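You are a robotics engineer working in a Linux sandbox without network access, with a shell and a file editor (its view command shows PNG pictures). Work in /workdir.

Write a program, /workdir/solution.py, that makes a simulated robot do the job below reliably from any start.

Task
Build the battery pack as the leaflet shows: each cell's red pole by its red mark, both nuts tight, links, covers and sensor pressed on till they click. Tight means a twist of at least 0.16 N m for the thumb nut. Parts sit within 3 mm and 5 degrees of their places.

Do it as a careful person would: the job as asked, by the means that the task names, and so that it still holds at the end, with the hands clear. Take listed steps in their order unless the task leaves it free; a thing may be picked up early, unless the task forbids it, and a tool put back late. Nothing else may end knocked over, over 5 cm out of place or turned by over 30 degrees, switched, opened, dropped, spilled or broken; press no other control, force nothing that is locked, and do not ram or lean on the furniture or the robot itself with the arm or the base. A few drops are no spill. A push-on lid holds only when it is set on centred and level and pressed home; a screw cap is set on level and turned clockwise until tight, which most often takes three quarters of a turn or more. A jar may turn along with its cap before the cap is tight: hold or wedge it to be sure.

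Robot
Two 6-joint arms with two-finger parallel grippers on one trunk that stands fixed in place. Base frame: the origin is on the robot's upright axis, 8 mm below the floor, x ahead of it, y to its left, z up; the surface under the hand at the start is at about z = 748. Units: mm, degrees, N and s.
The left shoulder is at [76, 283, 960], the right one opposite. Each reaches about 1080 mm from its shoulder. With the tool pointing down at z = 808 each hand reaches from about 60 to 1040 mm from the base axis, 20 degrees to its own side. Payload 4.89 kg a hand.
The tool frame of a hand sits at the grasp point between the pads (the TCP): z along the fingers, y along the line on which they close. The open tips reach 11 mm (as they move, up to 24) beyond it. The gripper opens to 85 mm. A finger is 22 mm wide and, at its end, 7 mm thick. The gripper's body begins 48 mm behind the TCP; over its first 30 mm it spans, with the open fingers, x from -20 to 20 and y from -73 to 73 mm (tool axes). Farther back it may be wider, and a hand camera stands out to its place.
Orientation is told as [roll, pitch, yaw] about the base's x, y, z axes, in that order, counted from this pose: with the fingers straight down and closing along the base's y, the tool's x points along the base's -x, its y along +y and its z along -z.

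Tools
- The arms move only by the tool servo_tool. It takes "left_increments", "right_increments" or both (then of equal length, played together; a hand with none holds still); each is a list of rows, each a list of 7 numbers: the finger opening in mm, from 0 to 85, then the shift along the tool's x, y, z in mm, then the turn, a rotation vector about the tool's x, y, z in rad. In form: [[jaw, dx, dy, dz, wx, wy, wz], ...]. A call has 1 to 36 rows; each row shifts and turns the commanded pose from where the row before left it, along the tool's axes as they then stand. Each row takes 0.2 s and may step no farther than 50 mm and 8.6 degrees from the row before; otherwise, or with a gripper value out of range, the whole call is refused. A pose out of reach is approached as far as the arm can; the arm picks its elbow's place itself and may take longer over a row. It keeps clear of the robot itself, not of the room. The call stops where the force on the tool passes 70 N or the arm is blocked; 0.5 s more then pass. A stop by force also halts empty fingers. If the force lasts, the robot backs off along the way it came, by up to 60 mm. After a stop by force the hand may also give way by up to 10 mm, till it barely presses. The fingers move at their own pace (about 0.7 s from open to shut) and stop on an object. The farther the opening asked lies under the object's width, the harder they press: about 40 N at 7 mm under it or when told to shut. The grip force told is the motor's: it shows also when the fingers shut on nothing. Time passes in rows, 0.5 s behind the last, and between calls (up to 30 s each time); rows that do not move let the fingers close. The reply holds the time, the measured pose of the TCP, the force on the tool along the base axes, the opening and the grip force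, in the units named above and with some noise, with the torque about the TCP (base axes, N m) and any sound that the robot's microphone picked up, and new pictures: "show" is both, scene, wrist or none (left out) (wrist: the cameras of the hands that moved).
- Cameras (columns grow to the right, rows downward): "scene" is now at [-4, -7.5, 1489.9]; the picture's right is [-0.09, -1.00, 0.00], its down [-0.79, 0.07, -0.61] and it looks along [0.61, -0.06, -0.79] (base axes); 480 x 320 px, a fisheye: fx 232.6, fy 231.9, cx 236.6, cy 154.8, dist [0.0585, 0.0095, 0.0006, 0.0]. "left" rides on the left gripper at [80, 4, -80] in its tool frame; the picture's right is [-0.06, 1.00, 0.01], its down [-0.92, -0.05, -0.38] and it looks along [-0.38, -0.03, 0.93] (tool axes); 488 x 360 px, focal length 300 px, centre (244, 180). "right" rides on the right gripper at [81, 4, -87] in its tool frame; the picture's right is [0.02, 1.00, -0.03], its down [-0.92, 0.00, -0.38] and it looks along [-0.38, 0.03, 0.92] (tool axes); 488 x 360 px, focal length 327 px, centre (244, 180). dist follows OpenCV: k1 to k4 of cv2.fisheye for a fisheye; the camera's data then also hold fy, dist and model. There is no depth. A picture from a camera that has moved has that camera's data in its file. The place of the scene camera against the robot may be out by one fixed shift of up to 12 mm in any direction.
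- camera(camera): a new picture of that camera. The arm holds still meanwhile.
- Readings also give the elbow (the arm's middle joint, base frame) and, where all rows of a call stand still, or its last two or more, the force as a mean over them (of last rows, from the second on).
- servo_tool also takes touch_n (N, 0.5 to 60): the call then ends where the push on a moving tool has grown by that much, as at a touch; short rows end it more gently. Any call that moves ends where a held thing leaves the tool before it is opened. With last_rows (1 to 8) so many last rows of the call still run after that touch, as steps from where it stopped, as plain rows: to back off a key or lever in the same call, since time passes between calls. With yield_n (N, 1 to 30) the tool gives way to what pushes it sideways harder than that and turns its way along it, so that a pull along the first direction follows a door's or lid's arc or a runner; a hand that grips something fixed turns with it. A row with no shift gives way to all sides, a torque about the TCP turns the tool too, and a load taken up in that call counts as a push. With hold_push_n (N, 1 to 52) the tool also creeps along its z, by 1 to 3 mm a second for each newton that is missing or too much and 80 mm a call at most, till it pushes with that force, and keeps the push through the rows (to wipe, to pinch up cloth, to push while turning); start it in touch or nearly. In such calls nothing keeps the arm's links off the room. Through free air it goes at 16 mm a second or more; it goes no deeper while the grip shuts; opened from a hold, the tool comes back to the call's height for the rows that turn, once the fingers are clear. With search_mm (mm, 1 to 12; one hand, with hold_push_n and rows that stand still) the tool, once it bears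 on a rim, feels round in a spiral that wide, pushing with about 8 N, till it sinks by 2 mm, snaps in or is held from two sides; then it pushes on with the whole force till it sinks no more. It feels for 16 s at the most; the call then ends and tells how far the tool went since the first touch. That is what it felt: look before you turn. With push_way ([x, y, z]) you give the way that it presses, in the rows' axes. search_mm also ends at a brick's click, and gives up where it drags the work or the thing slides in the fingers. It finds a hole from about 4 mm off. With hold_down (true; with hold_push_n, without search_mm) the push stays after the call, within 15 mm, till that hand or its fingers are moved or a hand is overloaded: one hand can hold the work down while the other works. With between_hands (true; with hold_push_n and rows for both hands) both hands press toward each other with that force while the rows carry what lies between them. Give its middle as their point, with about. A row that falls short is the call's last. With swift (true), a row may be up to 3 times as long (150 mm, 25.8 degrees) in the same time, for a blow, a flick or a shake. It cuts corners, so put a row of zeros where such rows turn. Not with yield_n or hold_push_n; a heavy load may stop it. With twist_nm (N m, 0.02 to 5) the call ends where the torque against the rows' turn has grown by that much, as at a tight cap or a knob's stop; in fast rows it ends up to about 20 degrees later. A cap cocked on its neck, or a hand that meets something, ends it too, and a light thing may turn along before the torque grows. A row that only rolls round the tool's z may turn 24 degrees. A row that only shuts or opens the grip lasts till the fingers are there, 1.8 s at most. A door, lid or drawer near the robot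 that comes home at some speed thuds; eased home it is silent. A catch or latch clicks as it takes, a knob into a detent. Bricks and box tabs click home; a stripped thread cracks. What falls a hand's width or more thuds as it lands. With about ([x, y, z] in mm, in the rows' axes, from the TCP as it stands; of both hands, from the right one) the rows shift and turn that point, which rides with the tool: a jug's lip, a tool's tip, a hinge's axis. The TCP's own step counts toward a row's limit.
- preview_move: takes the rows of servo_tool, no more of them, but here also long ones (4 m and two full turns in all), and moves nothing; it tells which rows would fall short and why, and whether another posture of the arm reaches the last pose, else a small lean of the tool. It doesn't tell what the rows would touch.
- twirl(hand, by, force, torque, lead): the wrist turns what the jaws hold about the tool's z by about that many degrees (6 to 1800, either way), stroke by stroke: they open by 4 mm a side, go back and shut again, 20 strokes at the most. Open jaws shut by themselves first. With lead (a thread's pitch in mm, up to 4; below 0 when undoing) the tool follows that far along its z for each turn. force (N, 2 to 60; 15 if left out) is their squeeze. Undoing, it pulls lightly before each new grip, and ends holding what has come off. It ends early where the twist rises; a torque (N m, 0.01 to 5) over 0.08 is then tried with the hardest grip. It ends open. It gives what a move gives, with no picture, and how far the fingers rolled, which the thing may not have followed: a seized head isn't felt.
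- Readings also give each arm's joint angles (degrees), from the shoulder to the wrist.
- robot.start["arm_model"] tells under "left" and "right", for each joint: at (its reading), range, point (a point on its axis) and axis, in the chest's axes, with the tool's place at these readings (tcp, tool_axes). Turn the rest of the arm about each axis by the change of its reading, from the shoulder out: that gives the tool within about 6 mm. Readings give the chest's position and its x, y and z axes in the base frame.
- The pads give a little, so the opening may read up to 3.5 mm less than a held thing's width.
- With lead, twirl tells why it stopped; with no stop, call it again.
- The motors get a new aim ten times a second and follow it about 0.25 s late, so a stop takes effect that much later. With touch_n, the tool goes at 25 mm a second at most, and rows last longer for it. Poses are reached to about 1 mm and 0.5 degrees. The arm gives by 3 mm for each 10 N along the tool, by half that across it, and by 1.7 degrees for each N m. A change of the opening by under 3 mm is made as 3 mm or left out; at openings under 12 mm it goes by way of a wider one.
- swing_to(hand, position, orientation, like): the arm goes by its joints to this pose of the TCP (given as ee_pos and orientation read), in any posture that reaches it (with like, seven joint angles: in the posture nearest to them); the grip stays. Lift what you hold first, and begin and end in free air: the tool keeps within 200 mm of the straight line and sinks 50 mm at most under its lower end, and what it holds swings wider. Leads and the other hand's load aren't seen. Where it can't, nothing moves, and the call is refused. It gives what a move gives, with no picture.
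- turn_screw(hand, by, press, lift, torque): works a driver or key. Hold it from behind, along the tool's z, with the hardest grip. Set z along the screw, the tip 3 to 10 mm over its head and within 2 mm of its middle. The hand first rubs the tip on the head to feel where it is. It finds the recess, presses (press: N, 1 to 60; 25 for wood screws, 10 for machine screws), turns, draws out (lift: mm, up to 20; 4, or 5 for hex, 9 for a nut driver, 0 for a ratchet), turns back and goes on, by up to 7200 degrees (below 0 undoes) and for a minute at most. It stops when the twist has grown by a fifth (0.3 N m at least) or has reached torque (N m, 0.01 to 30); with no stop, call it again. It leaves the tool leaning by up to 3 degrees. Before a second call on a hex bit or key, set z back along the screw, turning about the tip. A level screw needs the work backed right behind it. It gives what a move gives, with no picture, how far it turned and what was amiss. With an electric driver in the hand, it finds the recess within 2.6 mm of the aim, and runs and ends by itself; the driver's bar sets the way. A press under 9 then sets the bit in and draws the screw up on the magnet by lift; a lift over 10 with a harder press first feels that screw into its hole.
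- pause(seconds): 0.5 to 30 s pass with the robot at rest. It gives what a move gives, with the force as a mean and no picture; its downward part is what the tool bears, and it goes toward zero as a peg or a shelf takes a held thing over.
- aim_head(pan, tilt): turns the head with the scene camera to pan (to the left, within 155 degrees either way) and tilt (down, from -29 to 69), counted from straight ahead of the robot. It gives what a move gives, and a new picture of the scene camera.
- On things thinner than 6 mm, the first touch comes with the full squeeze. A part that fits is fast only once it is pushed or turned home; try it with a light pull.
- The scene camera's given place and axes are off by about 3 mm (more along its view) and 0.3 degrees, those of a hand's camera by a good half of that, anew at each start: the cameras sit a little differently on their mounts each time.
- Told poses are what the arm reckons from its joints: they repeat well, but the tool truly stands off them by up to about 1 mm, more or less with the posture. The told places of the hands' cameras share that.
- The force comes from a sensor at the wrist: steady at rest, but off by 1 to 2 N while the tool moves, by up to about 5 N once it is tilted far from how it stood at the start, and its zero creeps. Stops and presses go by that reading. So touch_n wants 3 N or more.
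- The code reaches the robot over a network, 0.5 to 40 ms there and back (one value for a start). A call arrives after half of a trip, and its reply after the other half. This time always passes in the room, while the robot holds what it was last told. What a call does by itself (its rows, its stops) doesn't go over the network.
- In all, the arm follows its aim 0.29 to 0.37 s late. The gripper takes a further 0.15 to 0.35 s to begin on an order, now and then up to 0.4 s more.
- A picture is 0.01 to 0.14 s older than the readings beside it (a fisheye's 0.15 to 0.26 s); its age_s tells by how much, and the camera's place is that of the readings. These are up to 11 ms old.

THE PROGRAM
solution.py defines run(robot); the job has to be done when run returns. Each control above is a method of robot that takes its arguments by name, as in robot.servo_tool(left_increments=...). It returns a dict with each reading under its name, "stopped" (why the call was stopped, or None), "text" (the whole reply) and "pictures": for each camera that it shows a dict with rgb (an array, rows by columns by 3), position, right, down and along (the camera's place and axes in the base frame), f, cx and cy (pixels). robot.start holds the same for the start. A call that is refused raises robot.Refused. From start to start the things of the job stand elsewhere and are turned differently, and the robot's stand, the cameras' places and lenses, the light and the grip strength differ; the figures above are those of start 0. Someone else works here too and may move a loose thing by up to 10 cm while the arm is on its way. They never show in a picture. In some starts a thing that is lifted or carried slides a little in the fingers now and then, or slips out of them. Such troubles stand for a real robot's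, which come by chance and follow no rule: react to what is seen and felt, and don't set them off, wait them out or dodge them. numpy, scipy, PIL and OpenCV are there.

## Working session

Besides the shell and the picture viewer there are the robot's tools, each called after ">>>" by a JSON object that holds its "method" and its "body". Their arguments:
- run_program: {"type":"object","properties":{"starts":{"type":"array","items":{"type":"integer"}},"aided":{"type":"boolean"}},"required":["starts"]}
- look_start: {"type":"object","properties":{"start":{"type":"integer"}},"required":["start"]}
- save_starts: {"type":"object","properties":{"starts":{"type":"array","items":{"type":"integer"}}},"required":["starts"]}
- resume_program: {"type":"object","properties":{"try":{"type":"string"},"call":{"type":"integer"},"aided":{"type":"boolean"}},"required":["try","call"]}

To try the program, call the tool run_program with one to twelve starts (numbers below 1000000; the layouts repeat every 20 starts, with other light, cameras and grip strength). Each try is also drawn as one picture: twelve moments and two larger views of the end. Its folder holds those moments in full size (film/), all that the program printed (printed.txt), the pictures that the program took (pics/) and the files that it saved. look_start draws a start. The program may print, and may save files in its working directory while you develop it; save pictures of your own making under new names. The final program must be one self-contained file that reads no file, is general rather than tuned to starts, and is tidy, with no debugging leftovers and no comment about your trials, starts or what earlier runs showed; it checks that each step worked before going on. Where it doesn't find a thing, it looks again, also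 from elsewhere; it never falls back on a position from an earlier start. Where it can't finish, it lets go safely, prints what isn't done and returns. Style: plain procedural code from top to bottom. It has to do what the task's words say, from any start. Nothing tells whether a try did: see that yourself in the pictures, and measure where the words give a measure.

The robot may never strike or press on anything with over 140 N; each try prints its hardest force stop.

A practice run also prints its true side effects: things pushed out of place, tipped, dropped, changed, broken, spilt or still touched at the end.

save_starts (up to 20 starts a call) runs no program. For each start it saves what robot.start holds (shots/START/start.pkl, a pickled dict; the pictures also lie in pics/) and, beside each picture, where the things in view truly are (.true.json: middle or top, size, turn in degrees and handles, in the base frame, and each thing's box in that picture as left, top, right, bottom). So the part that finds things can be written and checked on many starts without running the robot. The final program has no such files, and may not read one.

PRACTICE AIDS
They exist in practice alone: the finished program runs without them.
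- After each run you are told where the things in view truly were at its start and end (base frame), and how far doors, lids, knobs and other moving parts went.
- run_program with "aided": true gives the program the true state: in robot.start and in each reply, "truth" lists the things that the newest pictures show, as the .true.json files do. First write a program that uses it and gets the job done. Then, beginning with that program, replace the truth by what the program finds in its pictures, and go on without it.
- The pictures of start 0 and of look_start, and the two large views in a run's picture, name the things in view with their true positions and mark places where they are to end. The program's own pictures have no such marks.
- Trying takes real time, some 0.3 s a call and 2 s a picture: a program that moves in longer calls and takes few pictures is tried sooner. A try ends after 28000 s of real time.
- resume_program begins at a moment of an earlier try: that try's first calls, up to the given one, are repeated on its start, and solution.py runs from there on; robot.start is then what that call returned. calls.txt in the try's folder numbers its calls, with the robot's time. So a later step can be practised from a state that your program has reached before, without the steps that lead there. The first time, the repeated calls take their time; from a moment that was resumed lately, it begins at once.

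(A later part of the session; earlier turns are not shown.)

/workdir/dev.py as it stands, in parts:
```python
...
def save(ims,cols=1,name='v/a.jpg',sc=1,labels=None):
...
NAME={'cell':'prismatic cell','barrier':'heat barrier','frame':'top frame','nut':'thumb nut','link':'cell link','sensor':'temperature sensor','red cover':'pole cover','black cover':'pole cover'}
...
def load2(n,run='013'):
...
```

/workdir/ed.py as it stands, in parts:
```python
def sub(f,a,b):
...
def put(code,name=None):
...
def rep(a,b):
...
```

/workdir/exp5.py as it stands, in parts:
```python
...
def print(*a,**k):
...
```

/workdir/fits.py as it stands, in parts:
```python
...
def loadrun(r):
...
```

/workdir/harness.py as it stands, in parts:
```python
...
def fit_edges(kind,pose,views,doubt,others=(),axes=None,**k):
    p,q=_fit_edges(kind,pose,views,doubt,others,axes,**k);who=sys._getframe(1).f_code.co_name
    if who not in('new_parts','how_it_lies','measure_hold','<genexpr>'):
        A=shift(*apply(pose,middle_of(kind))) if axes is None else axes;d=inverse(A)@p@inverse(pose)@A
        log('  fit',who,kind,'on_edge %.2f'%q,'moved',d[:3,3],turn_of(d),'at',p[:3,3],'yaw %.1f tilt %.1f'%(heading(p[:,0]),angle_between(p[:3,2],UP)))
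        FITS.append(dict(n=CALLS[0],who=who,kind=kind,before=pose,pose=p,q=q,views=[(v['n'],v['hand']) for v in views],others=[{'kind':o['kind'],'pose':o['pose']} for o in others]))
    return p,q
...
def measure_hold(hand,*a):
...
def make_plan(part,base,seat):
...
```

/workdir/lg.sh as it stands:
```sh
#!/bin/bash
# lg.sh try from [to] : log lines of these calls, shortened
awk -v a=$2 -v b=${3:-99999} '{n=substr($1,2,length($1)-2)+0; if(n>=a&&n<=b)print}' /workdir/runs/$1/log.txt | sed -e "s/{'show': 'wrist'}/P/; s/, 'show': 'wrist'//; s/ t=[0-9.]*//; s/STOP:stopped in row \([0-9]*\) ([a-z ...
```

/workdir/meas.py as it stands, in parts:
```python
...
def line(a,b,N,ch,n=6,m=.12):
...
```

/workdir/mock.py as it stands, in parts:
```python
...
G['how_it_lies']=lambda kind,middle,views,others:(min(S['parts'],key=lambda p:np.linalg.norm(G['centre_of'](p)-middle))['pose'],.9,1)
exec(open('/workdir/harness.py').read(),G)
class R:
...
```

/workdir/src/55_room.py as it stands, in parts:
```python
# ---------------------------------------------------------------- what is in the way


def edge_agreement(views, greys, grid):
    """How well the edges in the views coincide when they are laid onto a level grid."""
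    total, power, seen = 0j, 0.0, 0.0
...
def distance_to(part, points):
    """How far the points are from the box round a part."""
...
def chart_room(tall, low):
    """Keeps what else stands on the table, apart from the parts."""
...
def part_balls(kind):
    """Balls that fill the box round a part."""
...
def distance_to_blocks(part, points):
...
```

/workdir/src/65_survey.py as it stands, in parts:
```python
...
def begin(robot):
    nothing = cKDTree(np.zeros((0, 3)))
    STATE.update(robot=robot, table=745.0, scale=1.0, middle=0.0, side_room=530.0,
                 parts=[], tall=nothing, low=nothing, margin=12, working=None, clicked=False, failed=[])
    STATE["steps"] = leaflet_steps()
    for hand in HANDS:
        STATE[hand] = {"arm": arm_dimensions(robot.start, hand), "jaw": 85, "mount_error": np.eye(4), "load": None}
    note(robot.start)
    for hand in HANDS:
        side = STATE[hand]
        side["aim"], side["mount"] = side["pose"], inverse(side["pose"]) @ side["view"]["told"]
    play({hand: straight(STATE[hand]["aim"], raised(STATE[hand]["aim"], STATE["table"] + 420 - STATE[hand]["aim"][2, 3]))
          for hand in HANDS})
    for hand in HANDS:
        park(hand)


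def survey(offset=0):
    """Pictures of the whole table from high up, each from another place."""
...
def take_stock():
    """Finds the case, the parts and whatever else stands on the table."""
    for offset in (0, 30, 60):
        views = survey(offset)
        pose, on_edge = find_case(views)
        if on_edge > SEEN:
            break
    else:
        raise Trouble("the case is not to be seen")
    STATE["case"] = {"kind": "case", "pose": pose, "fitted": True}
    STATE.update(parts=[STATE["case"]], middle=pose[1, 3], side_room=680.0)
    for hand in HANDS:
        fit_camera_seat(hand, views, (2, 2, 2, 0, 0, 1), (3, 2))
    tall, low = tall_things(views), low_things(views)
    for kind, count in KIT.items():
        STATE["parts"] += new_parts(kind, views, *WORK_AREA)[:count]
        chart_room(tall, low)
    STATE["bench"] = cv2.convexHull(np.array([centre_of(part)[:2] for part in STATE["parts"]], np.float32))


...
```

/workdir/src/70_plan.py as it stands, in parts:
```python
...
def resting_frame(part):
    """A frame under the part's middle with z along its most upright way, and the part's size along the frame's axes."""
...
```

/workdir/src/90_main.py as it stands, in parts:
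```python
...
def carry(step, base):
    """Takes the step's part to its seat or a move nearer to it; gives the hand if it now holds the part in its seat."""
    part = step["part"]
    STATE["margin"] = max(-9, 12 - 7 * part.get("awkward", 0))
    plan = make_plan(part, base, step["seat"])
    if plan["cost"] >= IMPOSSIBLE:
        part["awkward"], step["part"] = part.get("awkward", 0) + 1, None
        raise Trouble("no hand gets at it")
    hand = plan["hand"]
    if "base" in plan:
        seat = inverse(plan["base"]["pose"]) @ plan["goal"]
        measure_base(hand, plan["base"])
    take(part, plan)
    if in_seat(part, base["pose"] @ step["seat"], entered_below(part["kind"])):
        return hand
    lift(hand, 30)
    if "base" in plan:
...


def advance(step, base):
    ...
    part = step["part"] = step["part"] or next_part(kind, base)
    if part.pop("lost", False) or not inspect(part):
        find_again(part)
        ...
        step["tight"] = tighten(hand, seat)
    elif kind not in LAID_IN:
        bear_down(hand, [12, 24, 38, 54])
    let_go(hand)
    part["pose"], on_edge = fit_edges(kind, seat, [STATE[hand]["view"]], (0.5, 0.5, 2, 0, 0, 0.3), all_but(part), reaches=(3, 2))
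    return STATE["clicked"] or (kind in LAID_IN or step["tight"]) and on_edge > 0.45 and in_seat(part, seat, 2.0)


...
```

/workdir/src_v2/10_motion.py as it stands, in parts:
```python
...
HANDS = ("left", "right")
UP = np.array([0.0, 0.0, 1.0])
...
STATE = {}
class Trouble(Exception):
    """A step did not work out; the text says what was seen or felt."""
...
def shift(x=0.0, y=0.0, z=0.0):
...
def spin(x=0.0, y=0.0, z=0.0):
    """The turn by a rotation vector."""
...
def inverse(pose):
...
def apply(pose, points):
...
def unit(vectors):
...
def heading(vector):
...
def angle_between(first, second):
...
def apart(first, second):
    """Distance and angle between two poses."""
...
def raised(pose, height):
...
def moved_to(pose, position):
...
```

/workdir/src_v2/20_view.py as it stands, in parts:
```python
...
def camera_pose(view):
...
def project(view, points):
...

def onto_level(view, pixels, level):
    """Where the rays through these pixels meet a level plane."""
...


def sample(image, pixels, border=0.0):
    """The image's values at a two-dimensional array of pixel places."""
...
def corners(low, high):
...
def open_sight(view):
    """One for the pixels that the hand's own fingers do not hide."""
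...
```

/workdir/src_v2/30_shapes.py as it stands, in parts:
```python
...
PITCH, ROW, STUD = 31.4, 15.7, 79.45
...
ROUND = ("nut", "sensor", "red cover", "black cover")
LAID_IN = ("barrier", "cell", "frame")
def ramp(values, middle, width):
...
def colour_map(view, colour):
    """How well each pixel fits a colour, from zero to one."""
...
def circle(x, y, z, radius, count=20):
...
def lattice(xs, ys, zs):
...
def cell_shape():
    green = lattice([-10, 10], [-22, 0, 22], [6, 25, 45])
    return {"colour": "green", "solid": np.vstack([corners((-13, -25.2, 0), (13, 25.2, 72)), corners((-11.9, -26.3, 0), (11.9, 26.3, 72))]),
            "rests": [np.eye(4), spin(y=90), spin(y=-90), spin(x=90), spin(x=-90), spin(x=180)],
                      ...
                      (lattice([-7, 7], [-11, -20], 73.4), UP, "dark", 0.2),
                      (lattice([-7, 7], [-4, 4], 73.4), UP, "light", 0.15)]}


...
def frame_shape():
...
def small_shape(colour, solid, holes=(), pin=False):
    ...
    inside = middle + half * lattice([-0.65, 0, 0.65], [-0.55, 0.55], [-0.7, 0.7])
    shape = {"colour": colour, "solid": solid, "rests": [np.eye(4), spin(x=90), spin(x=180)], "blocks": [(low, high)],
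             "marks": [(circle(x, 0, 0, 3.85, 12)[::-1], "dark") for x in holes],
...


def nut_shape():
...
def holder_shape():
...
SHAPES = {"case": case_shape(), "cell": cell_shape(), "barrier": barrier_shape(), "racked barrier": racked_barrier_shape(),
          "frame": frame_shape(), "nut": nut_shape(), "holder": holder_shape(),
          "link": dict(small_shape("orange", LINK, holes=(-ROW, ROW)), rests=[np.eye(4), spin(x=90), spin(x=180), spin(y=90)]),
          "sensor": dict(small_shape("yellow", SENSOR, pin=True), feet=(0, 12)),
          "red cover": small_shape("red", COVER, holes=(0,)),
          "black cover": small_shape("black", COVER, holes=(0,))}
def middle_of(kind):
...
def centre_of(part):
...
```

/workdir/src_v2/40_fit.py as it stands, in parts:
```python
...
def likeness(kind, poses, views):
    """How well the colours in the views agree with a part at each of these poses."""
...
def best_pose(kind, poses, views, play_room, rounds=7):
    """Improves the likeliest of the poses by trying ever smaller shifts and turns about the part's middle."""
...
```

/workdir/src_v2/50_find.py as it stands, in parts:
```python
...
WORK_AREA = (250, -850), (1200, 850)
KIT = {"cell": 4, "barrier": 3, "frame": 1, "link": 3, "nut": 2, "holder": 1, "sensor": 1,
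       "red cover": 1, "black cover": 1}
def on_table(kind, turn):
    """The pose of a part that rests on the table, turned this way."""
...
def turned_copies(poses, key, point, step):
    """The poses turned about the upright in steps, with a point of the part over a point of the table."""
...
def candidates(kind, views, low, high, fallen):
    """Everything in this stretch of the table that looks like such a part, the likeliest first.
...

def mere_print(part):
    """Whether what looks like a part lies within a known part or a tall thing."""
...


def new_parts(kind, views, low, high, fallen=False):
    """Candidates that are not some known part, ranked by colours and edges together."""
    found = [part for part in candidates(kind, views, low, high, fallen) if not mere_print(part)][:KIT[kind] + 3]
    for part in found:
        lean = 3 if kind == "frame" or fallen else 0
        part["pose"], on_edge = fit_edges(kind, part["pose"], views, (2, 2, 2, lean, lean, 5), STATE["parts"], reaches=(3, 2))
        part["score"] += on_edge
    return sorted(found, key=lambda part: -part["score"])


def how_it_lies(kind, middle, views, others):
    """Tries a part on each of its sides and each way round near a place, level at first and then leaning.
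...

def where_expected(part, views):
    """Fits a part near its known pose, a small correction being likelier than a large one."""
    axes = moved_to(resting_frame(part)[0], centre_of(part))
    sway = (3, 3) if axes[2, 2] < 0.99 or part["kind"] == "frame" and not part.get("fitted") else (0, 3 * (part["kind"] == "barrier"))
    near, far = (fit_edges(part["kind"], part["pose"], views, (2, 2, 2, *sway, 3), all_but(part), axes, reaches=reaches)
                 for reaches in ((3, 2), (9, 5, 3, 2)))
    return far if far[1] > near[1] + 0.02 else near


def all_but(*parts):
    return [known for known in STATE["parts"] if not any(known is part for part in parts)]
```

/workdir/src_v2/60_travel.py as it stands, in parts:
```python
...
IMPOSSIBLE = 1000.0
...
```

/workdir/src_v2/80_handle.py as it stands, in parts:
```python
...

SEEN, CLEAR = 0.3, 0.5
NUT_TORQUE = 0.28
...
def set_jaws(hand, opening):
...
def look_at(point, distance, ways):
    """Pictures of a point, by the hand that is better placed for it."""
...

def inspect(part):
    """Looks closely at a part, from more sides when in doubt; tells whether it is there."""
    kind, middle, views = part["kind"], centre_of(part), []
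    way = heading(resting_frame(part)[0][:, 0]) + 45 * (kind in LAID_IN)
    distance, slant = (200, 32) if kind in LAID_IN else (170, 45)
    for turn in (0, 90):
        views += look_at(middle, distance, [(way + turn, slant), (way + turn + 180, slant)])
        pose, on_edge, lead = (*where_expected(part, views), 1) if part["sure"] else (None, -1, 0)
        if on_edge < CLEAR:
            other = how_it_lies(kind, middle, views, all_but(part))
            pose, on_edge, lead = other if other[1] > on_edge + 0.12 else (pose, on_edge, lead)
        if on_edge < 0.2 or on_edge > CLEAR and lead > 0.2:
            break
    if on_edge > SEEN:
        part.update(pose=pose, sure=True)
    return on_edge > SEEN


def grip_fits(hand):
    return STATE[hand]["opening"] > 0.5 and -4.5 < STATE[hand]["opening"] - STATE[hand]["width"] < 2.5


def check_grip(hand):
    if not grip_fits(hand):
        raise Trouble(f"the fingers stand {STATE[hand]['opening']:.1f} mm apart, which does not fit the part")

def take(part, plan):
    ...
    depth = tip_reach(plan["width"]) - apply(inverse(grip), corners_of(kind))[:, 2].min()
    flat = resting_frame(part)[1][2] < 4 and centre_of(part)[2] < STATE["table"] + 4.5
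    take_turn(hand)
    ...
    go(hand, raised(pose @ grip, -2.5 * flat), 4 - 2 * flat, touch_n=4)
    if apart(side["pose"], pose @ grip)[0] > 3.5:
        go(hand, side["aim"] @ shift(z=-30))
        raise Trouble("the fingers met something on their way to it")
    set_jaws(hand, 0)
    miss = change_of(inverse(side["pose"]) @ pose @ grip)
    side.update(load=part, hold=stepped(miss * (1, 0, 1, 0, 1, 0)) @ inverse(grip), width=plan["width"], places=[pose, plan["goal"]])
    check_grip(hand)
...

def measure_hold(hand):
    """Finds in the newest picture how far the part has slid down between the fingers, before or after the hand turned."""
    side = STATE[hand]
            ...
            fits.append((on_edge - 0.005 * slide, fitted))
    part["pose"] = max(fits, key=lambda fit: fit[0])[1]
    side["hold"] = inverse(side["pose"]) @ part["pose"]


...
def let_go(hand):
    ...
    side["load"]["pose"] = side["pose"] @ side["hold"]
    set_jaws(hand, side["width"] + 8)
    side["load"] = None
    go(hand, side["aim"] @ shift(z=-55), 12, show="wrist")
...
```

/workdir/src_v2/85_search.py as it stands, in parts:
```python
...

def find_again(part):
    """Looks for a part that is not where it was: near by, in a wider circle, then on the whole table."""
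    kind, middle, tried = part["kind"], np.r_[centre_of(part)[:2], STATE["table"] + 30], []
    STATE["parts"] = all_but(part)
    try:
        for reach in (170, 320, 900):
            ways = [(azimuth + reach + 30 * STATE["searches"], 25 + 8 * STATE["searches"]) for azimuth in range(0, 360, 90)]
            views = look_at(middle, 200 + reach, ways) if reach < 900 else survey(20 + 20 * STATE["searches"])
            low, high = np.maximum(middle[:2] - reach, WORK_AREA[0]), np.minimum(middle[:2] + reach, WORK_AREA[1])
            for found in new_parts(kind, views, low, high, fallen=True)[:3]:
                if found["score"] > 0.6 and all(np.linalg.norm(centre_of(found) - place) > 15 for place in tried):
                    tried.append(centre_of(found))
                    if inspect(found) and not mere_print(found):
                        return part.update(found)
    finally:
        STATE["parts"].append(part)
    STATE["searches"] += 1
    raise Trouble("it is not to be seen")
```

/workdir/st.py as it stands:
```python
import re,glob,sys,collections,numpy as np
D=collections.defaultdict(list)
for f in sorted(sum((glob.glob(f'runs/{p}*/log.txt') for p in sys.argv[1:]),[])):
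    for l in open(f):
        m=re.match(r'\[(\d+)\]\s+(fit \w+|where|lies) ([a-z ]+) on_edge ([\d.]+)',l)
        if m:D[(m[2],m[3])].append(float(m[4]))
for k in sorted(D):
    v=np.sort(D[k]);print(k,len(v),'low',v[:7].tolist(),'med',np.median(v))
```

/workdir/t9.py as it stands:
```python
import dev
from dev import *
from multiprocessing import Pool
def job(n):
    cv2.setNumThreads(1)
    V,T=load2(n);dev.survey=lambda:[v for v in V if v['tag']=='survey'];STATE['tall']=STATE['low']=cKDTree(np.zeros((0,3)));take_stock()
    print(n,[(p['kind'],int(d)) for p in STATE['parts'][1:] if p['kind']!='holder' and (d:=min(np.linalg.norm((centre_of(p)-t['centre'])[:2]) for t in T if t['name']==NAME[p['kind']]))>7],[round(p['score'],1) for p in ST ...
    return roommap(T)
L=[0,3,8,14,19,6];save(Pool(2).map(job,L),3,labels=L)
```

```bash
cd /workdir && export OMP_NUM_THREADS=1 OPENBLAS_NUM_THREADS=1; cat > e.py <<'EOF'
from ed import *
put('','onto_level')
rep('''    STATE["margin"] = max(-9, 12 - 7 * part.get("awkward", 0))
    plan = make_plan(part, base, step["seat"])
    if plan["cost"] >= IMPOSSIBLE:
''','''    for STATE["margin"] in TALL_MARGINS[:1 + 2 * part.get("awkward", 0)]:
        plan = make_plan(part, base, step["seat"])
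        if plan["cost"] < IMPOSSIBLE:
            break
    STATE["margin"] = TALL_MARGINS[0]
    if plan["cost"] >= IMPOSSIBLE:
''')
rep('margin=12,','margin=TALL_MARGINS[0],')
rep('''what is in the way

''','''what is in the way

# Tall things are charted some 15 mm too wide, so the margin kept from them may shrink where a part lies close by.
TALL_MARGINS = (12, 5, -2, -9, -15)
''')
rep('''                      (lattice([-7, 7], [-4, 4], 73.4), UP, "light", 0.15)]}''','''                      (lattice([-7, 7], [-4, 4], 73.4), UP, "light", 0.15),
                      (lattice([-7, 7], [-15, 0, 15], 0), -UP, "green", 0.3),
                      (lattice(0, [-ROW, ROW], [79, 83, 87]), None, "metal", 0.25),
                      (lattice(0, [-ROW, ROW], [-6, -10, -14]), None, "metal", -0.25)]}''')
put('''
def turned_over(kind, pose):
    """The poses in which a part fills about the same space another way round."""
    turns = [spin(x=90)] if kind == "barrier" else [spin(x=180), spin(y=180), spin(z=180)][:3 if kind in LAID_IN else 1]
    return [pose @ shift(*middle_of(kind)) @ turn @ shift(*-middle_of(kind)) for turn in turns]


def weighed(kind, pose, views, others, lean, reaches):
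    """A pose fitted to the edges, with the share of the outline on them and a score for how likely it is."""
    pose, on_edge = fit_edges(kind, pose, views, (3, 3, 3, lean, lean, 20), others, reaches=reaches)
    part = {"kind": kind, "pose": pose}
    odd = 0.12 * (resting_frame(part)[0][2, 2] < 0.995) + (mere_print(part, others) or in_mid_air(part, others))
    upright = 0.1 * pose[2, 2] - 0.05 * pose[2, 2] ** 2
    return on_edge + likeness(kind, pose[None], views)[0] + upright - odd, on_edge, pose


def how_it_lies(kind, middle, views, others):
    """Tries a part on each of its sides and each way round near a place, level at first and then leaning.

    Gives the best pose, the share of its outline that lies on edges, and its lead over the best other way up.
    """
    found, slack = [], 8 if kind in LAID_IN else 4
    places = middle + 3.5 * slack * lattice(range(-2, 3), range(-2, 3), 0)
    places = [place for place in places if all(distance_to_blocks(other, place) > 6 for other in others if other["kind"] == kind)]
    for lean in (0, 15):
        for rest in SHAPES[kind]["rests"]:
            poses = np.concatenate([turned_copies([on_table(kind, rest)], middle_of(kind), place, 15) for place in [middle, *places]])
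            poses = np.concatenate([poses, raised(poses, max(0, middle[2] - apply(poses[0], middle_of(kind))[2]))])
            pose = best_pose(kind, poses, views, (slack, slack, slack if lean else 1, lean, lean, 10), 14 if lean else 7)[0]
            axes = moved_to(resting_frame({"kind": kind, "pose": pose})[0], apply(pose, middle_of(kind)))
            for yaw in range(0, 180, 90 if kind not in ROUND else 180 if abs(rest[2, 2]) > 0.5 else 45):
                turned = axes @ spin(z=yaw) @ inverse(axes) @ pose
                if kind in ROUND or np.ptp(likeness(kind, np.array([pose, turned]), views)) < 0.2:
                    found.append(weighed(kind, turned, views, others, lean, (6 + slack / 2, 5, 3, 2)))
        for _, _, pose in sorted(found, key=lambda item: -item[0])[:3]:
            found += [weighed(kind, other, views, others, lean, (4, 2)) for other in turned_over(kind, pose)]
        score, on_edge, pose = max(found, key=lambda item: item[0])
        if on_edge > 0.7:
            break
    agreements = np.array([item[2][:3, 2] @ pose[:3, 2] for item in found])
    rivals = (np.abs(agreements) if kind == "barrier" else agreements) < 0.7
    return pose, on_edge * (score > on_edge), score - np.max([item[0] for item in found], where=rivals, initial=0)
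''')
put('''
def mere_print(part, others):
    """Whether what looks like a part lies within one of the others or in a tall thing."""
    middle = centre_of(part)
    inside = any(distance_to_blocks(other, middle) < (8 if other["kind"] == "frame" and not other.get("fitted") else 3)
                 for other in others)
    if part["kind"] in LAID_IN:
        return inside or STATE["tall"].query_ball_point(middle, 25, return_length=True) > 8
    in_case = distance_to(STATE["case"], middle + 12 * UP) < 3
    return inside or in_case or STATE["tall"].query_ball_point(middle, 42, return_length=True) > 8


def in_mid_air(part, others):
    """Whether nothing is there that could bear the part."""
    balls = part_balls(part["kind"])
    points = apply(part["pose"], balls[:, :3])
    gaps = [points[:, 2].min() - STATE["table"] - 20] + [distance_to_blocks(other, points).min() for other in others]
    return min(gaps) - balls[0, 3] > 8 or points[:, 2].min() - balls[0, 3] < STATE["table"] - 8
''','mere_print')
put('''
def new_parts(kind, views, low, high, fallen=False):
    """Candidates that are not some known part, ranked by colours and edges together."""
    known = STATE["parts"]
    found = [part for part in candidates(kind, views, low, high, fallen) if not mere_print(part, known) and not in_mid_air(part, known)]
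    for part in found[:KIT[kind] + 3]:
        lean = 3 if kind == "frame" or fallen else 0
        part["pose"], on_edge = fit_edges(kind, part["pose"], views, (2, 2, 2, lean, lean, 5), known, reaches=(3, 2))
        part["score"] += on_edge
    return sorted(found[:KIT[kind] + 3], key=lambda part: -part["score"])
''')
rep('''        STATE["parts"] += new_parts(kind, views, *WORK_AREA)[:count]
        chart_room(tall, low)
''','''        if kind not in LAID_IN:
            chart_room(tall, low)
        STATE["parts"] += new_parts(kind, views, *WORK_AREA)[:count]
    chart_room(tall, low)
''')
put('''
def where_expected(part, views):
    """Fits a part near its known pose, a small correction being likelier than a large one."""
    kind, axes = part["kind"], moved_to(resting_frame(part)[0], centre_of(part))
    sway = (3, 3) if axes[2, 2] < 0.99 or kind == "frame" and not part.get("fitted") else (0, 3 * (kind == "barrier"))
    starts = [(0, (3, 2)), (0, (9, 5, 3, 2))] + [(aside, (4, 3, 2)) for aside in (-6, -3, 3, 6) if kind == "barrier"]
    fits = [fit_edges(kind, part["pose"] @ shift(x=aside), views, (2, 2, 2, *sway, 3), all_but(part), axes, reaches=reaches)
            for aside, reaches in starts]
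    return max(fits, key=lambda fit: fit[1] + 0.02 * (fit is fits[0]))
''')
put('''
def inspect(part):
    """Looks closely at a part, from more sides when in doubt; tells whether it is there."""
    kind, guess, views = part["kind"], dict(part), []
    way = heading(resting_frame(part)[0][:, 0]) + 45 * (kind in LAID_IN)
    distance, slant = (200, 32) if kind in LAID_IN else (170, 45)
    clear = 0.5 if kind == "barrier" else 0.62
    for turn in (0, 90, 45):
        middle = centre_of(guess)
        views = views[-2:] + look_at(middle, distance, [(way + turn, slant), (way + turn + 180, slant)])
        pose, on_edge, lead = (*where_expected(part, views), 1) if part["sure"] else (part["pose"], -1, 0)
        colours = likeness(kind, np.array([pose, *turned_over(kind, pose)]), views)
        if colours[0] < colours.max() - 0.25:
            on_edge = -1
        if on_edge < clear:
            other = how_it_lies(kind, middle, views, all_but(part))
            pose, on_edge, lead = other if other[1] > on_edge + 0.1 else (pose, on_edge, lead)
        guess["pose"] = pose
        in_view = np.linalg.norm(centre_of(guess) - middle) < 30
        if on_edge < 0.15 or in_view and (turn or on_edge > clear and lead > 0.2):
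            break
    if on_edge > SEEN:
        part.update(pose=pose, sure=True)
    return on_edge
''')
rep('''when in doubt; tells whether it is there."""''','''when in doubt; gives the share of its outline that was seen."""''')
rep('SEEN, CLEAR = 0.3, 0.5','SEEN = 0.35')
rep('''or not inspect(part):''','''or inspect(part) <= SEEN:''')
put('''
def find_again(part):
    """Looks for a part that is not where it was: near by, in a wider circle, then on the whole table."""
    kind, middle, repeats, checked = part["kind"], np.r_[centre_of(part)[:2], STATE["table"] + 30], STATE["searches"], []
    STATE["parts"] = all_but(part)
    try:
        for reach, enough in ((170, 0.5), (320, 0.42), (900, SEEN)):
            ways = [(azimuth + reach + 30 * repeats, 25 + 8 * repeats) for azimuth in range(0, 360, 90)]
            views = look_at(middle, 200 + reach, ways) if reach < 900 else survey(20 + 20 * repeats)
            low, high = np.maximum(middle[:2] - reach, WORK_AREA[0]), np.minimum(middle[:2] + reach, WORK_AREA[1])
            for found in [None, *new_parts(kind, views, low, high, fallen=True)[:3]]:
                if found and found["score"] > 0.5 and all(np.linalg.norm(centre_of(found) - centre_of(other)) > 15 for other in checked):
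                    found["score"] = inspect(found)
                    checked.append(found)
                if any(other["score"] > enough for other in checked):
                    return part.update(max(checked, key=lambda other: other["score"]))
    finally:
        STATE["parts"].append(part)
    STATE["searches"] += 1
    raise Trouble("it is not to be seen")
''')
sub('harness.py',"'<genexpr>')","'<genexpr>','weighed','<listcomp>','where_expected')")
EOF
python e.py; cat > t16.py <<'EOF'
"t16.py TRY.. : how_it_lies on logged views from perturbed places, against the logged pose"
from fits import *
from multiprocessing import Pool
def job(r):
    cv2.setNumThreads(1);V,F,T=loadrun(r);STATE['margin']=12;rng=np.random.default_rng(1);o=[];n=0;t=time.time()
    for f in F:
        if f['who'] in('lies','where') and f['kind'] not in('case','holder') and f['q']>.3 and not(f['kind']=='frame' and f['pose'][2,3]>STATE['table']+60):
            k=f['kind'];vs=[V[x] for x in f['views']];m=centre_of(f)+np.r_[rng.normal(size=2)*(18 if k in LAID_IN else 10),0]
            p,q,l=how_it_lies(k,m,vs,f['others']);d=np.linalg.norm(apply(p,middle_of(k))-centre_of(f));a=angle_between(p[:3,2],f['pose'][:3,2]);ax=angle_between(p[:3,0],f['pose'][:3,0]);n+=1
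            if k=='barrier':a=min(a,180-a)
            if d>1.5 or a>8 or l<.1 or k in('cell','frame') and ax>8:o.append(f"{r} {f['n']} {f['who']} {k} was {f['q']:.2f} now {q:.2f} lead {l:.2f} d {d:.1f} a {a:.0f} ax {ax:.0f}")
    print('\n'.join(o+[f'{r} n {n} {(time.time()-t)/n:.1f}s each']),flush=True)
Pool(2).map(job,sys.argv[1:])
EOF
python t16.py 029_start6 029_start11 029_start10 029_start7
```

```text
029_start6 40 where barrier was 0.55 now 0.56 lead 0.04 d 1.8 a 4 ax 4
029_start6 50 where barrier was 0.44 now 0.56 lead 0.08 d 8.9 a 3 ax 3
029_start6 50 lies barrier was 0.62 now 0.56 lead 0.06 d 4.9 a 9 ax 9
029_start6 52 where barrier was 0.42 now 0.64 lead 0.23 d 6.4 a 7 ax 173
029_start6 52 lies barrier was 0.64 now 0.62 lead 0.09 d 0.3 a 1 ax 179
029_start6 98 where cell was 0.70 now 0.18 lead 0.06 d 37.2 a 80 ax 103
029_start6 157 where frame was 0.79 now 0.20 lead 0.07 d 18.8 a 60 ax 1
029_start6 379 lies link was 0.33 now 0.83 lead 0.47 d 21.6 a 68 ax 67
029_start6 382 lies link was 0.32 now 0.85 lead 0.44 d 18.5 a 0 ax 180
029_start6 n 41 0.6s each
029_start10 41 where barrier was 0.40 now 0.40 lead 0.09 d 0.2 a 0 ax 0
029_start10 41 lies barrier was 0.40 now 0.37 lead 0.03 d 4.7 a 87 ax 4
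029_start10 43 where barrier was 0.42 now 0.20 lead 0.08 d 61.7 a 90 ax 90
029_start10 43 lies barrier was 0.42 now 0.20 lead 0.07 d 61.8 a 90 ax 90
029_start10 56 where barrier was 0.51 now 0.51 lead 0.09 d 0.1 a 0 ax 0
029_start10 72 where barrier was 0.43 now 0.42 lead 0.05 d 0.3 a 0 ax 180
029_start10 72 lies barrier was 0.40 now 0.40 lead 0.08 d 0.0 a 0 ax 0
029_start10 412 lies link was 0.75 now 0.75 lead 0.05 d 0.0 a 0 ax 0
029_start10 544 where black cover was 0.45 now 0.38 lead 0.12 d 5.0 a 71 ax 91
029_start10 544 lies black cover was 0.40 now 0.42 lead 0.03 d 1.0 a 90 ax 11
029_start10 n 37 0.5s each
029_start7 70 where barrier was 0.58 now 0.52 lead 0.04 d 1.1 a 2 ax 178
029_start7 367 lies link was 0.90 now 0.90 lead 0.06 d 0.0 a 0 ax 180
029_start7 386 lies sensor was 0.89 now 0.87 lead 0.06 d 0.0 a 0 ax 0
029_start7 430 where sensor was 0.65 now 0.70 lead 0.01 d 0.8 a 90 ax 88
029_start7 470 where black cover was 0.89 now 0.89 lead 0.06 d 0.0 a 0 ax 0
029_start7 n 25 0.5s each
029_start11 40 where barrier was 0.63 now 0.62 lead 0.09 d 0.0 a 0 ax 0
029_start11 153 lies cell was 0.50 now 0.26 lead 0.16 d 17.7 a 90 ax 144
029_start11 198 lies cell was 0.83 now 0.15 lead 0.07 d 40.5 a 113 ax 113
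029_start11 209 where cell was 0.53 now 0.90 lead 0.65 d 1.7 a 180 ax 0
029_start11 243 lies cell was 0.33 now 0.20 lead 0.54 d 12.2 a 24 ax 20
029_start11 251 lies cell was 0.87 now 0.70 lead 0.26 d 66.9 a 158 ax 5
029_start11 278 lies cell was 0.31 now 0.18 lead 0.03 d 13.3 a 48 ax 122
029_start11 281 where cell was 0.31 now 0.11 lead 0.09 d 74.6 a 32 ax 120
029_start11 281 lies cell was 0.32 now 0.11 lead 0.52 d 69.4 a 153 ax 61
029_start11 284 where cell was 0.33 now 0.11 lead 0.11 d 59.2 a 47 ax 116
029_start11 284 lies cell was 0.31 now 0.10 lead 0.15 d 57.3 a 47 ax 82
029_start11 287 where cell was 0.40 now 0.22 lead 0.27 d 9.1 a 41 ax 116
029_start11 290 where cell was 0.34 now 0.07 lead 0.00 d 53.6 a 49 ax 116
029_start11 290 lies cell was 0.34 now 0.19 lead 0.31 d 31.3 a 46 ax 46
029_start11 293 where cell was 0.43 now 0.23 lead 0.13 d 33.0 a 44 ax 132
029_start11 293 lies cell was 0.32 now 0.18 lead 0.51 d 24.9 a 50 ax 150
029_start11 296 where cell was 0.33 now 0.11 lead 0.59 d 59.4 a 46 ax 112
029_start11 299 where cell was 0.44 now 0.13 lead 0.34 d 61.1 a 43 ax 115
029_start11 299 lies cell was 0.31 now 0.15 lead 0.35 d 57.2 a 142 ax 65
029_start11 302 where cell was 0.36 now 0.11 lead 0.02 d 59.8 a 46 ax 116
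029_start11 302 lies cell was 0.35 now 0.11 lead 0.63 d 59.7 a 49 ax 117
029_start11 305 where cell was 0.40 now 0.19 lead 0.04 d 62.9 a 97 ax 85
029_start11 305 lies cell was 0.42 now 0.17 lead 0.25 d 18.2 a 35 ax 103
029_start11 308 where cell was 0.33 now 0.17 lead 0.26 d 34.4 a 48 ax 129
029_start11 308 lies cell was 0.35 now 0.17 lead 0.32 d 34.8 a 56 ax 124
029_start11 311 where cell was 0.39 now 0.10 lead 0.62 d 80.7 a 27 ax 116
029_start11 311 lies cell was 0.31 now 0.13 lead 0.46 d 88.0 a 69 ax 85
029_start11 314 where cell was 0.33 now 0.15 lead 0.14 d 38.4 a 51 ax 55
029_start11 314 lies cell was 0.32 now 0.19 lead 0.25 d 30.9 a 45 ax 45
029_start11 317 where cell was 0.41 now 0.17 lead 0.19 d 27.0 a 141 ax 65
029_start11 317 lies cell was 0.39 now 0.23 lead 0.09 d 30.9 a 31 ax 107
029_start11 320 where cell was 0.38 now 0.08 lead 0.64 d 72.3 a 51 ax 116
029_start11 320 lies cell was 0.35 now 0.18 lead 0.51 d 26.1 a 145 ax 91
029_start11 n 42 1.6s each
```

```bash
cd /workdir && export OMP_NUM_THREADS=1 OPENBLAS_NUM_THREADS=1; cat > e.py <<'EOF'
from ed import *
put('''
def placed(poses, points):
    """Points of a part for each of its poses."""
    return (points * STATE["scale"]) @ poses[:, :3, :3].transpose(0, 2, 1) + poses[:, None, :3, 3]


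def silhouette_match(kind, poses, views):
    """How well the part's colour fills its silhouette at each of these poses, and ends with it."""
    shape, found, seen = SHAPES[kind], 0.0, 0.0
    for view in views:
        pixels = project(view, placed(poses, shape["solid"]))
        rim = np.take_along_axis(pixels, np.argmax(pixels @ circle(0, 0, 0, 1, 14)[:, :2].T, 1)[..., None], 1)
        rim, middle = (rim + np.roll(rim, 1, 1)) / 2, pixels.mean(1, keepdims=True)
        rings = np.concatenate([middle + size * (rim - middle) for size in (0.7, 0.9, 1.12, 1.3)], 1)
        shown = sample(open_sight(view), rings)
        found, seen = found + shown * sample(colour_map(view, shape["colour"]), rings), seen + shown
    inner, outer = (found.reshape(len(poses), 2, -1).sum(2) / np.maximum(seen.reshape(len(poses), 2, -1).sum(2), 14)).T
    return inner - outer


def likeness(kind, poses, views):
    """How well the colours in the views agree with a part at each of these poses."""
    total = silhouette_match(kind, poses, views) if SHAPES[kind].get("silhouette") and len(views) < 9 else np.zeros(len(poses))
    for points, facing, colour, weight in SHAPES[kind]["spots"]:
        world = placed(poses, points)
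        found, seen = 0.0, 0.0
        for view in views:
            pixels = project(view, world)
            shown = sample(open_sight(view), pixels)
            if facing is not None:
                toward = unit(camera_pose(view)[:3, 3] - world[:, 0])
                shown = shown * ramp(np.sum(toward * (poses[:, :3, :3] @ facing), 1), 0.15, 0.1)[:, None]
            found = found + shown * sample(colour_map(view, colour), pixels)
            seen = seen + shown
        total += weight * np.mean(found / np.maximum(seen, max(1, len(views) / 4)), 1)
    return total
''')
rep('''    return {"colour": "green", "solid"''','''    return {"colour": "green", "silhouette": True, "solid"''')
rep('''shape = {"colour": colour, "solid": solid,''','''shape = {"colour": colour, "silhouette": True, "solid": solid,''')
rep('''(lattice([-7, 7], [-15, 0, 15], 0), -UP, "green", 0.3),''','''(lattice([-7, 7], [-15, 0, 15], 73.4), UP, "green", -0.2),''')
sub('t16.py',"and f['q']>.3","and f['q']>(.45 if f['kind']=='cell' else .3)")
EOF
python e.py;python t16.py 029_start6 029_start11 029_start10 029_start7
```

```text
029_start11 40 where barrier was 0.63 now 0.62 lead 0.02 d 0.0 a 0 ax 180
029_start11 74 where barrier was 0.66 now 0.67 lead 0.09 d 0.2 a 0 ax 180
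029_start11 153 lies cell was 0.50 now 0.81 lead 0.37 d 3.9 a 0 ax 127
029_start11 198 lies cell was 0.83 now 0.83 lead 0.40 d 1.4 a 180 ax 180
029_start11 209 where cell was 0.53 now 0.90 lead 0.55 d 1.7 a 180 ax 0
029_start11 251 lies cell was 0.87 now 0.74 lead 0.43 d 68.1 a 160 ax 3
029_start11 n 14 0.9s each
029_start6 40 where barrier was 0.55 now 0.57 lead 0.13 d 1.8 a 4 ax 4
029_start6 50 where barrier was 0.44 now 0.56 lead 0.10 d 8.9 a 3 ax 177
029_start6 50 lies barrier was 0.62 now 0.56 lead 0.10 d 4.9 a 9 ax 9
029_start6 52 where barrier was 0.42 now 0.45 lead 0.20 d 59.9 a 58 ax 58
029_start6 52 lies barrier was 0.64 now 0.56 lead 0.11 d 2.3 a 5 ax 175
029_start6 157 where frame was 0.79 now 0.20 lead 0.07 d 18.8 a 60 ax 1
029_start6 379 lies link was 0.33 now 0.83 lead 0.53 d 21.6 a 68 ax 113
029_start6 382 lies link was 0.32 now 0.85 lead 0.49 d 18.5 a 0 ax 0
029_start6 n 41 0.6s each
029_start10 41 where barrier was 0.40 now 0.37 lead 0.06 d 3.7 a 6 ax 6
029_start10 41 lies barrier was 0.40 now 0.40 lead 0.03 d 0.0 a 0 ax 0
029_start10 43 where barrier was 0.42 now 0.17 lead 0.14 d 62.3 a 90 ax 90
029_start10 43 lies barrier was 0.42 now 0.16 lead 0.12 d 62.4 a 90 ax 90
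029_start10 56 where barrier was 0.51 now 0.51 lead 0.05 d 3.2 a 6 ax 174
029_start10 72 where barrier was 0.43 now 0.44 lead 0.15 d 5.1 a 3 ax 177
029_start10 72 lies barrier was 0.40 now 0.40 lead 0.01 d 0.0 a 0 ax 180
029_start10 74 where barrier was 0.49 now 0.48 lead 0.07 d 0.2 a 0 ax 0
029_start10 74 lies barrier was 0.48 now 0.48 lead 0.07 d 0.0 a 0 ax 180
029_start10 412 lies link was 0.75 now 0.75 lead 0.05 d 0.0 a 0 ax 0
029_start10 544 where black cover was 0.45 now 0.28 lead 0.14 d 7.2 a 80 ax 80
029_start10 544 lies black cover was 0.40 now 0.40 lead 0.13 d 1.2 a 14 ax 93
029_start10 n 37 0.6s each
029_start7 41 where barrier was 0.57 now 0.54 lead 0.11 d 3.3 a 6 ax 6
029_start7 57 where barrier was 0.66 now 0.61 lead 0.08 d 3.0 a 5 ax 175
029_start7 70 where barrier was 0.58 now 0.52 lead 0.00 d 1.1 a 2 ax 178
029_start7 367 lies link was 0.90 now 0.90 lead 0.05 d 0.0 a 0 ax 0
029_start7 430 where sensor was 0.65 now 0.70 lead 0.01 d 0.8 a 90 ax 94
029_start7 470 where black cover was 0.89 now 0.89 lead 0.09 d 0.0 a 0 ax 180
029_start7 n 25 0.5s each
```

```bash
cd /workdir && export OMP_NUM_THREADS=1 OPENBLAS_NUM_THREADS=1; cat > t17.py <<'EOF'
from fits import *
V,F,T=loadrun('029_start10');s=STATE['scale'];print(s,STATE['table'])
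f=[f for f in F if f['n']==56 and f['who']=='where'][0];P=f['pose'].copy();print(P[:3,3]);P=shift(*P[:2,3],STATE['table'])@spin(z=heading(P[:,0]))
def box(v,im,pose,lo,hi,k=1):
    C=project(v,apply(pose,corners(lo,hi)*s))*k
    for i in range(8):
        for b in(1,2,4):
            if not i&b:cv2.line(im,tuple(C[i].round().astype(int).tolist()),tuple(C[i|b].round().astype(int).tolist()),(0,255,255),1)
ims=[]
for k in [k for k in V if k[0] in(55,56,73)]:
    im=V[k]['rgb'].copy();box(V[k],im,P,(-68,-43,0),(68,43,24));ims.append(im)
C=STATE['case']['pose']
for k in [k for k in V if k[0] in(26,29,35)]:
    im=V[k]['rgb'].copy()
    for a in(-1,1):
        for b in(-1,1):box(V[k],im,C,(a*80,b*24,0),(a*98,b*41,14))
    ims.append(im)
save(ims,3)
EOF
python t17.py
```

```text
0.9614215941374031 742.5755043500527
[816.93 273.55 746.28]
```

View /workdir/v/a.jpg

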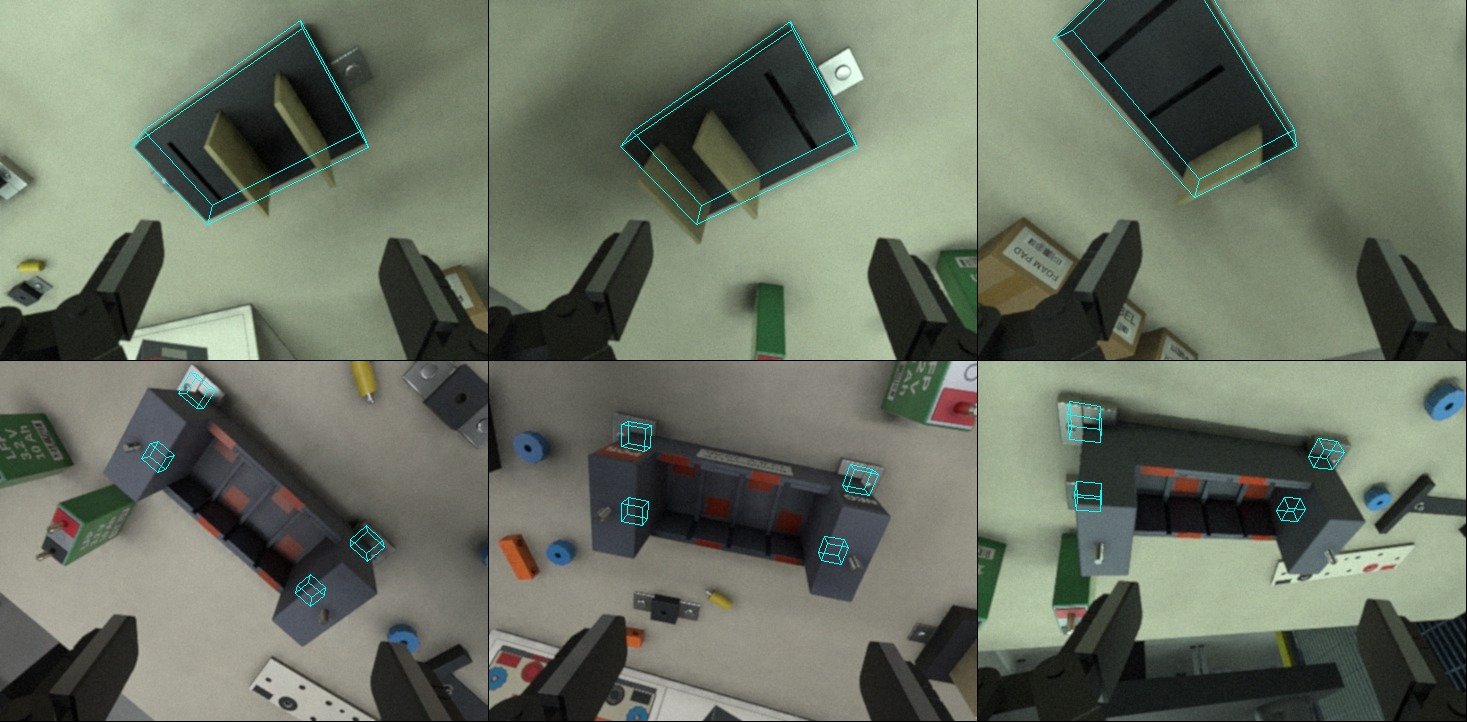

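```bash
cd /workdir && export OMP_NUM_THREADS=1 OPENBLAS_NUM_THREADS=1
cat > e.py <<'EOF'
from ed import *
rep(''' and len(views) < 9 else''',''' else''')
rep('''"frame": frame_shape(), "nut": nut_shape(), "holder": holder_shape(),''','''"frame": frame_shape(), "nut": nut_shape(), "holder": holder_shape(), "rack": {"blocks": [((-22.5, -42, 0), (22.5, 42, 23))]},''')
put('''
def mere_print(part, others):
    """Whether what looks like a part lies within one of the others or in a tall thing."""
    kind, middle = part["kind"], centre_of(part)
    for other in others:
        least = 8 if other["kind"] == "frame" and not other.get("fitted") else 0.5 if kind == "barrier" != other["kind"] else 3.5
        if distance_to_blocks(other, middle) < least:
            return True
    in_case = kind not in LAID_IN and distance_to(STATE["case"], middle + 12 * UP) < 3
    return in_case or STATE["tall"].query_ball_point(middle, 22 if kind in LAID_IN else 30, return_length=True) > 8
''')
rep('''        STATE["parts"] += new_parts(kind, views, *WORK_AREA)[:count]
''','''        found = new_parts(kind, views, *WORK_AREA)[:count]
        STATE["parts"] += found + [{"kind": "rack", "pose": moved_to(part["pose"], [*centre_of(part)[:2], STATE["table"]])}
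                                   for part in found if kind == "barrier"]
''')
rep('''    if apart(side["pose"], pose @ grip)[0] > 3.5:''','''    if side["pose"][2, 3] - (pose @ grip)[2, 3] > np.clip(thickness / 3, 2, 3.5):''')
rep('''    flat = resting_frame(part)[1][2] < 4 and''','''    thickness = resting_frame(part)[1][2]
    flat = thickness < 4 and''')
rep('''    set_jaws(hand, 0)
    miss =''','''    set_jaws(hand, plan["width"] - 3 if plan["on_socket"] else 0)
    miss =''')
rep('''@ inverse(grip), width=plan["width"], places''','''@ plan["hold"], width=plan["width"], span=plan["span"],
                places''')
put('''
def grip_fits(hand):
    side = STATE[hand]
    return max(0.5, side["width"] - 4.5) < side["opening"] < side["span"] + 2.5
''')
rep('''    part["pose"] = max(fits, key=lambda fit: fit[0])[1]
    side["hold"] = inverse(side["pose"]) @ part["pose"]
''','''    on_edge, fitted = max(fits, key=lambda fit: fit[0])
    part["pose"] = fitted if on_edge > 0.2 else pose
    side["hold"] = inverse(side["pose"]) @ part["pose"]
    return on_edge > 0.2
''')
rep('''    """Finds in the newest picture how far the part has slid down between the fingers, before or after the hand turned."""''','''    """Finds in the newest picture how far the part has slid down between the fingers; tells whether it is seen there."""''')
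rep('''    measure_hold(hand)
    if kind not in ("cell", "frame"):''','''    if not measure_hold(hand):
        raise Trouble("it sits askew in the fingers")
    if kind not in ("cell", "frame"):''')
rep('''set_jaws(hand, side["width"] + 8)
    side["load"] = None''','''set_jaws(hand, side["span"] + 8)
    side["load"] = None''')
EOF
python e.py; sed -i "s/if p\['kind'\]!='holder'/if p['kind'] not in('holder','rack')/; s/round(p\['score'\],1) for p in STATE\['parts'\]\[1:\]/round(p['score'],1) for p in STATE['parts'] if 'score' in p/" t9.py
cat > t18.py <<'EOF'
"take_stock on the logged surveys of runs"
import dev
from fits import *
import fits
from multiprocessing import Pool
def job(r):
    cv2.setNumThreads(1);t=time.time()
    if r.isdigit():V,T=load2(int(r));vs=[v for v in V if v['tag']=='survey']
    else:V,F,T=loadrun(r);vs=[V[k] for k in F[0]['views']];T=sum((x[1] for x in T if x[0]<=F[0]['n']),[])
    for h in HANDS:STATE[h]['mount_error']=np.eye(4)
    STATE.update(scale=1.,table=745.);dev.survey=lambda o=0:vs;STATE['tall']=STATE['low']=cKDTree(np.zeros((0,3)));o=[];orig=dev.__dict__.setdefault('np0',dev.new_parts)
    def np_(kind,*a):
        R=orig(kind,*a);n=KIT[kind];o.append(f"{kind[:3]} {R[n-1]['score']:.1f}/{R[n]['score'] if len(R)>n else 0:.1f}" if len(R)>=n else kind+' MISSING');return R
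    dev.new_parts=np_;take_stock()
    print(r,round(time.time()-t),'WRONG',[(p['kind'],int(d)) for p in STATE['parts'][1:] if p['kind'] in NAME and (d:=min(np.linalg.norm((centre_of(p)-t['centre'])[:2]) for t in T if t['name']==NAME[p['kind']]))>7],*o,flush=True)
Pool(2).map(job,sys.argv[1:])
EOF
python t18.py 0 3 8 14 19 029_start{2,6,7,9,10,11}; W=150 ./lg.sh 029_start10 536 553 | grep -v "look_from\|park\|where\|lies"
```

```text
8 51 WRONG [] cel 1.9/0.6 bar 2.1/1.3 fra 1.9/1.0 lin 2.5/1.6 nut 2.0/0.0 hol 2.6/1.7 sen 2.3/0.8 red 2.7/1.3 bla 2.3/2.1
0 53 WRONG [] cel 1.3/0.7 bar 2.3/1.7 fra 1.9/1.2 lin 2.0/1.5 nut 1.9/0.0 hol 2.6/2.0 sen 1.7/0.9 red 2.2/0.7 bla 2.1/2.0
14 54 WRONG [] cel 1.4/0.7 bar 2.4/1.5 fra 2.0/1.0 lin 2.2/1.4 nut 2.3/0.0 hol 2.9/1.9 sen 2.1/0.5 red 2.1/0.5 bla 2.6/2.0
3 55 WRONG [] cel 1.6/0.8 bar 2.3/1.4 fra 2.0/1.3 lin 2.7/1.5 nut 2.5/0.5 hol 2.9/2.0 sen 2.5/1.1 red 2.6/0.4 bla 2.8/2.1
19 53 WRONG [] cel 1.7/0.7 bar 2.3/1.3 fra 1.9/1.0 lin 2.3/1.5 nut 2.3/0.3 hol 2.7/2.1 sen 2.0/0.8 red 2.4/0.5 bla 2.4/1.9
029_start6 55 WRONG [('frame', 382), ('red cover', 251)] cel 1.4/0.8 bar 2.0/1.4 fra 1.4/1.1 lin 1.9/1.1 nut 2.0/0.5 hol 1.9/1.7 sen 1.9/0.0 red 1.7/1.5 bla 2.0/1.9
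029_start2 56 WRONG [] cel 1.7/0.8 bar 2.2/1.5 fra 1.9/1.2 lin 2.3/1.7 nut 2.2/0.3 hol 2.8/2.0 sen 2.5/0.5 red 2.5/0.7 bla 2.7/2.0
029_start7 57 WRONG [] cel 1.5/0.6 bar 2.0/1.5 fra 1.8/1.1 lin 2.1/1.5 nut 2.3/0.3 hol 2.8/2.0 sen 2.1/0.7 red 2.3/0.6 bla 2.0/1.9
029_start9 56 WRONG [] cel 1.6/0.8 bar 2.2/1.6 fra 2.0/1.1 lin 2.4/1.6 nut 2.5/0.5 hol 2.5/1.3 sen 1.9/0.5 red 2.6/0.7 bla 2.3/1.9
029_start11 57 WRONG [] cel 1.8/0.6 bar 2.3/1.4 fra 1.8/1.3 lin 2.5/1.4 nut 2.3/0.3 hol 2.5/1.9 sen 2.6/1.1 red 2.5/0.7 bla 2.5/1.4
029_start10 55 WRONG [] cel 1.6/0.6 bar 2.1/1.6 fra 1.9/1.2 lin 2.3/0.0 nut 1.9/0.0 hol 2.7/2.0 sen 1.7/0.2 red 2.5/0.9 bla 2.5/2.0
[536] carry>insert l 7 {'touch_n': 4} [691.3,31.0,848.9] F [-2.1,-0.1,1.3] T [-0.01,-0.17,-0.04] w 14.9 83.5 TOUCH 3
[537] advance>bear_down l 11 {'touch_n': 12} [691.0,31.0,848.8] F [-1.5,0.1,1.4] T [-0.03,-0.14,-0.08] w 14.9 83.9 TOUCH 7
[538] advance>bear_down l 17 {'touch_n': 24} [690.8,31.2,848.9] F [-0.5,-0.3,4.1] T [-0.02,0.02,-0.04] w 14.9 83.3 TOUCH 13
[539] advance>bear_down l 23 {'touch_n': 38} [690.4,31.1,848.0] F [-4.3,0.8,6.1] T [0.0,-0.09,-0.04] w 14.9 84.0 TOUCH 20
[540] advance>bear_down l 31 {'touch_n': 54} [689.6,31.0,847.1] F [-3.4,1.0,5.6] T [0.04,-0.07,0.02] w 14.9 83.7 TOUCH 27
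[541] let_go>set_jaws l 2 [689.5,31.2,847.1] F [-1.8,0.9,-0.3] T [0.01,-0.05,-0.02] w 23.6 0.1 
[542] advance>let_go l 7 P [642.0,28.1,870.5] F [-1.4,0.4,0.4] T [-0.05,-0.02,-0.11] w 23.6 0.1 
[542] fit advance black cover on_edge 0.74 moved [ 0.13 -0.54 1.51] [ 0. 0. -0.] at [711.66 32.57 825.99] yaw -86.4 tilt 0.0
[542] === snapshot black cover
[547] advance>press_home>travel l 11 [710.2,32.0,893.6] F [0.1,1.3,0.0] T [-0.19,0.02,-0.02] w 0.0 47.2 
[548] advance>press_home l 21 {'touch_n': 4} [710.5,31.8,869.0] F [0.1,1.2,0.4] T [-0.17,0.03,-0.02] w 0.0 64.6 TOUCH 19
[549] press_home>bear_down l 17 {'touch_n': 25} [710.8,32.0,868.9] F [-0.3,0.7,3.5] T [-0.23,0.11,-0.02] w 0.0 73.7 TOUCH 13
[550] press_home>bear_down l 24 {'touch_n': 40} [710.9,32.0,868.9] F [-1.2,2.6,3.5] T [-0.25,0.11,-0.02] w 0.0 73.1 TOUCH 20
[551] press_home>bear_down l 31 {'touch_n': 54} [710.8,32.4,867.7] F [-0.2,0.7,3.7] T [-0.18,0.1,-0.04] w 0.0 73.8 TOUCH 27
[552] advance>press_home l 7 [710.1,32.8,917.0] F [0.9,1.5,-0.3] T [-0.21,0.14,-0.03] w 0.0 47.4 
[553] PRINT the pack is built
```

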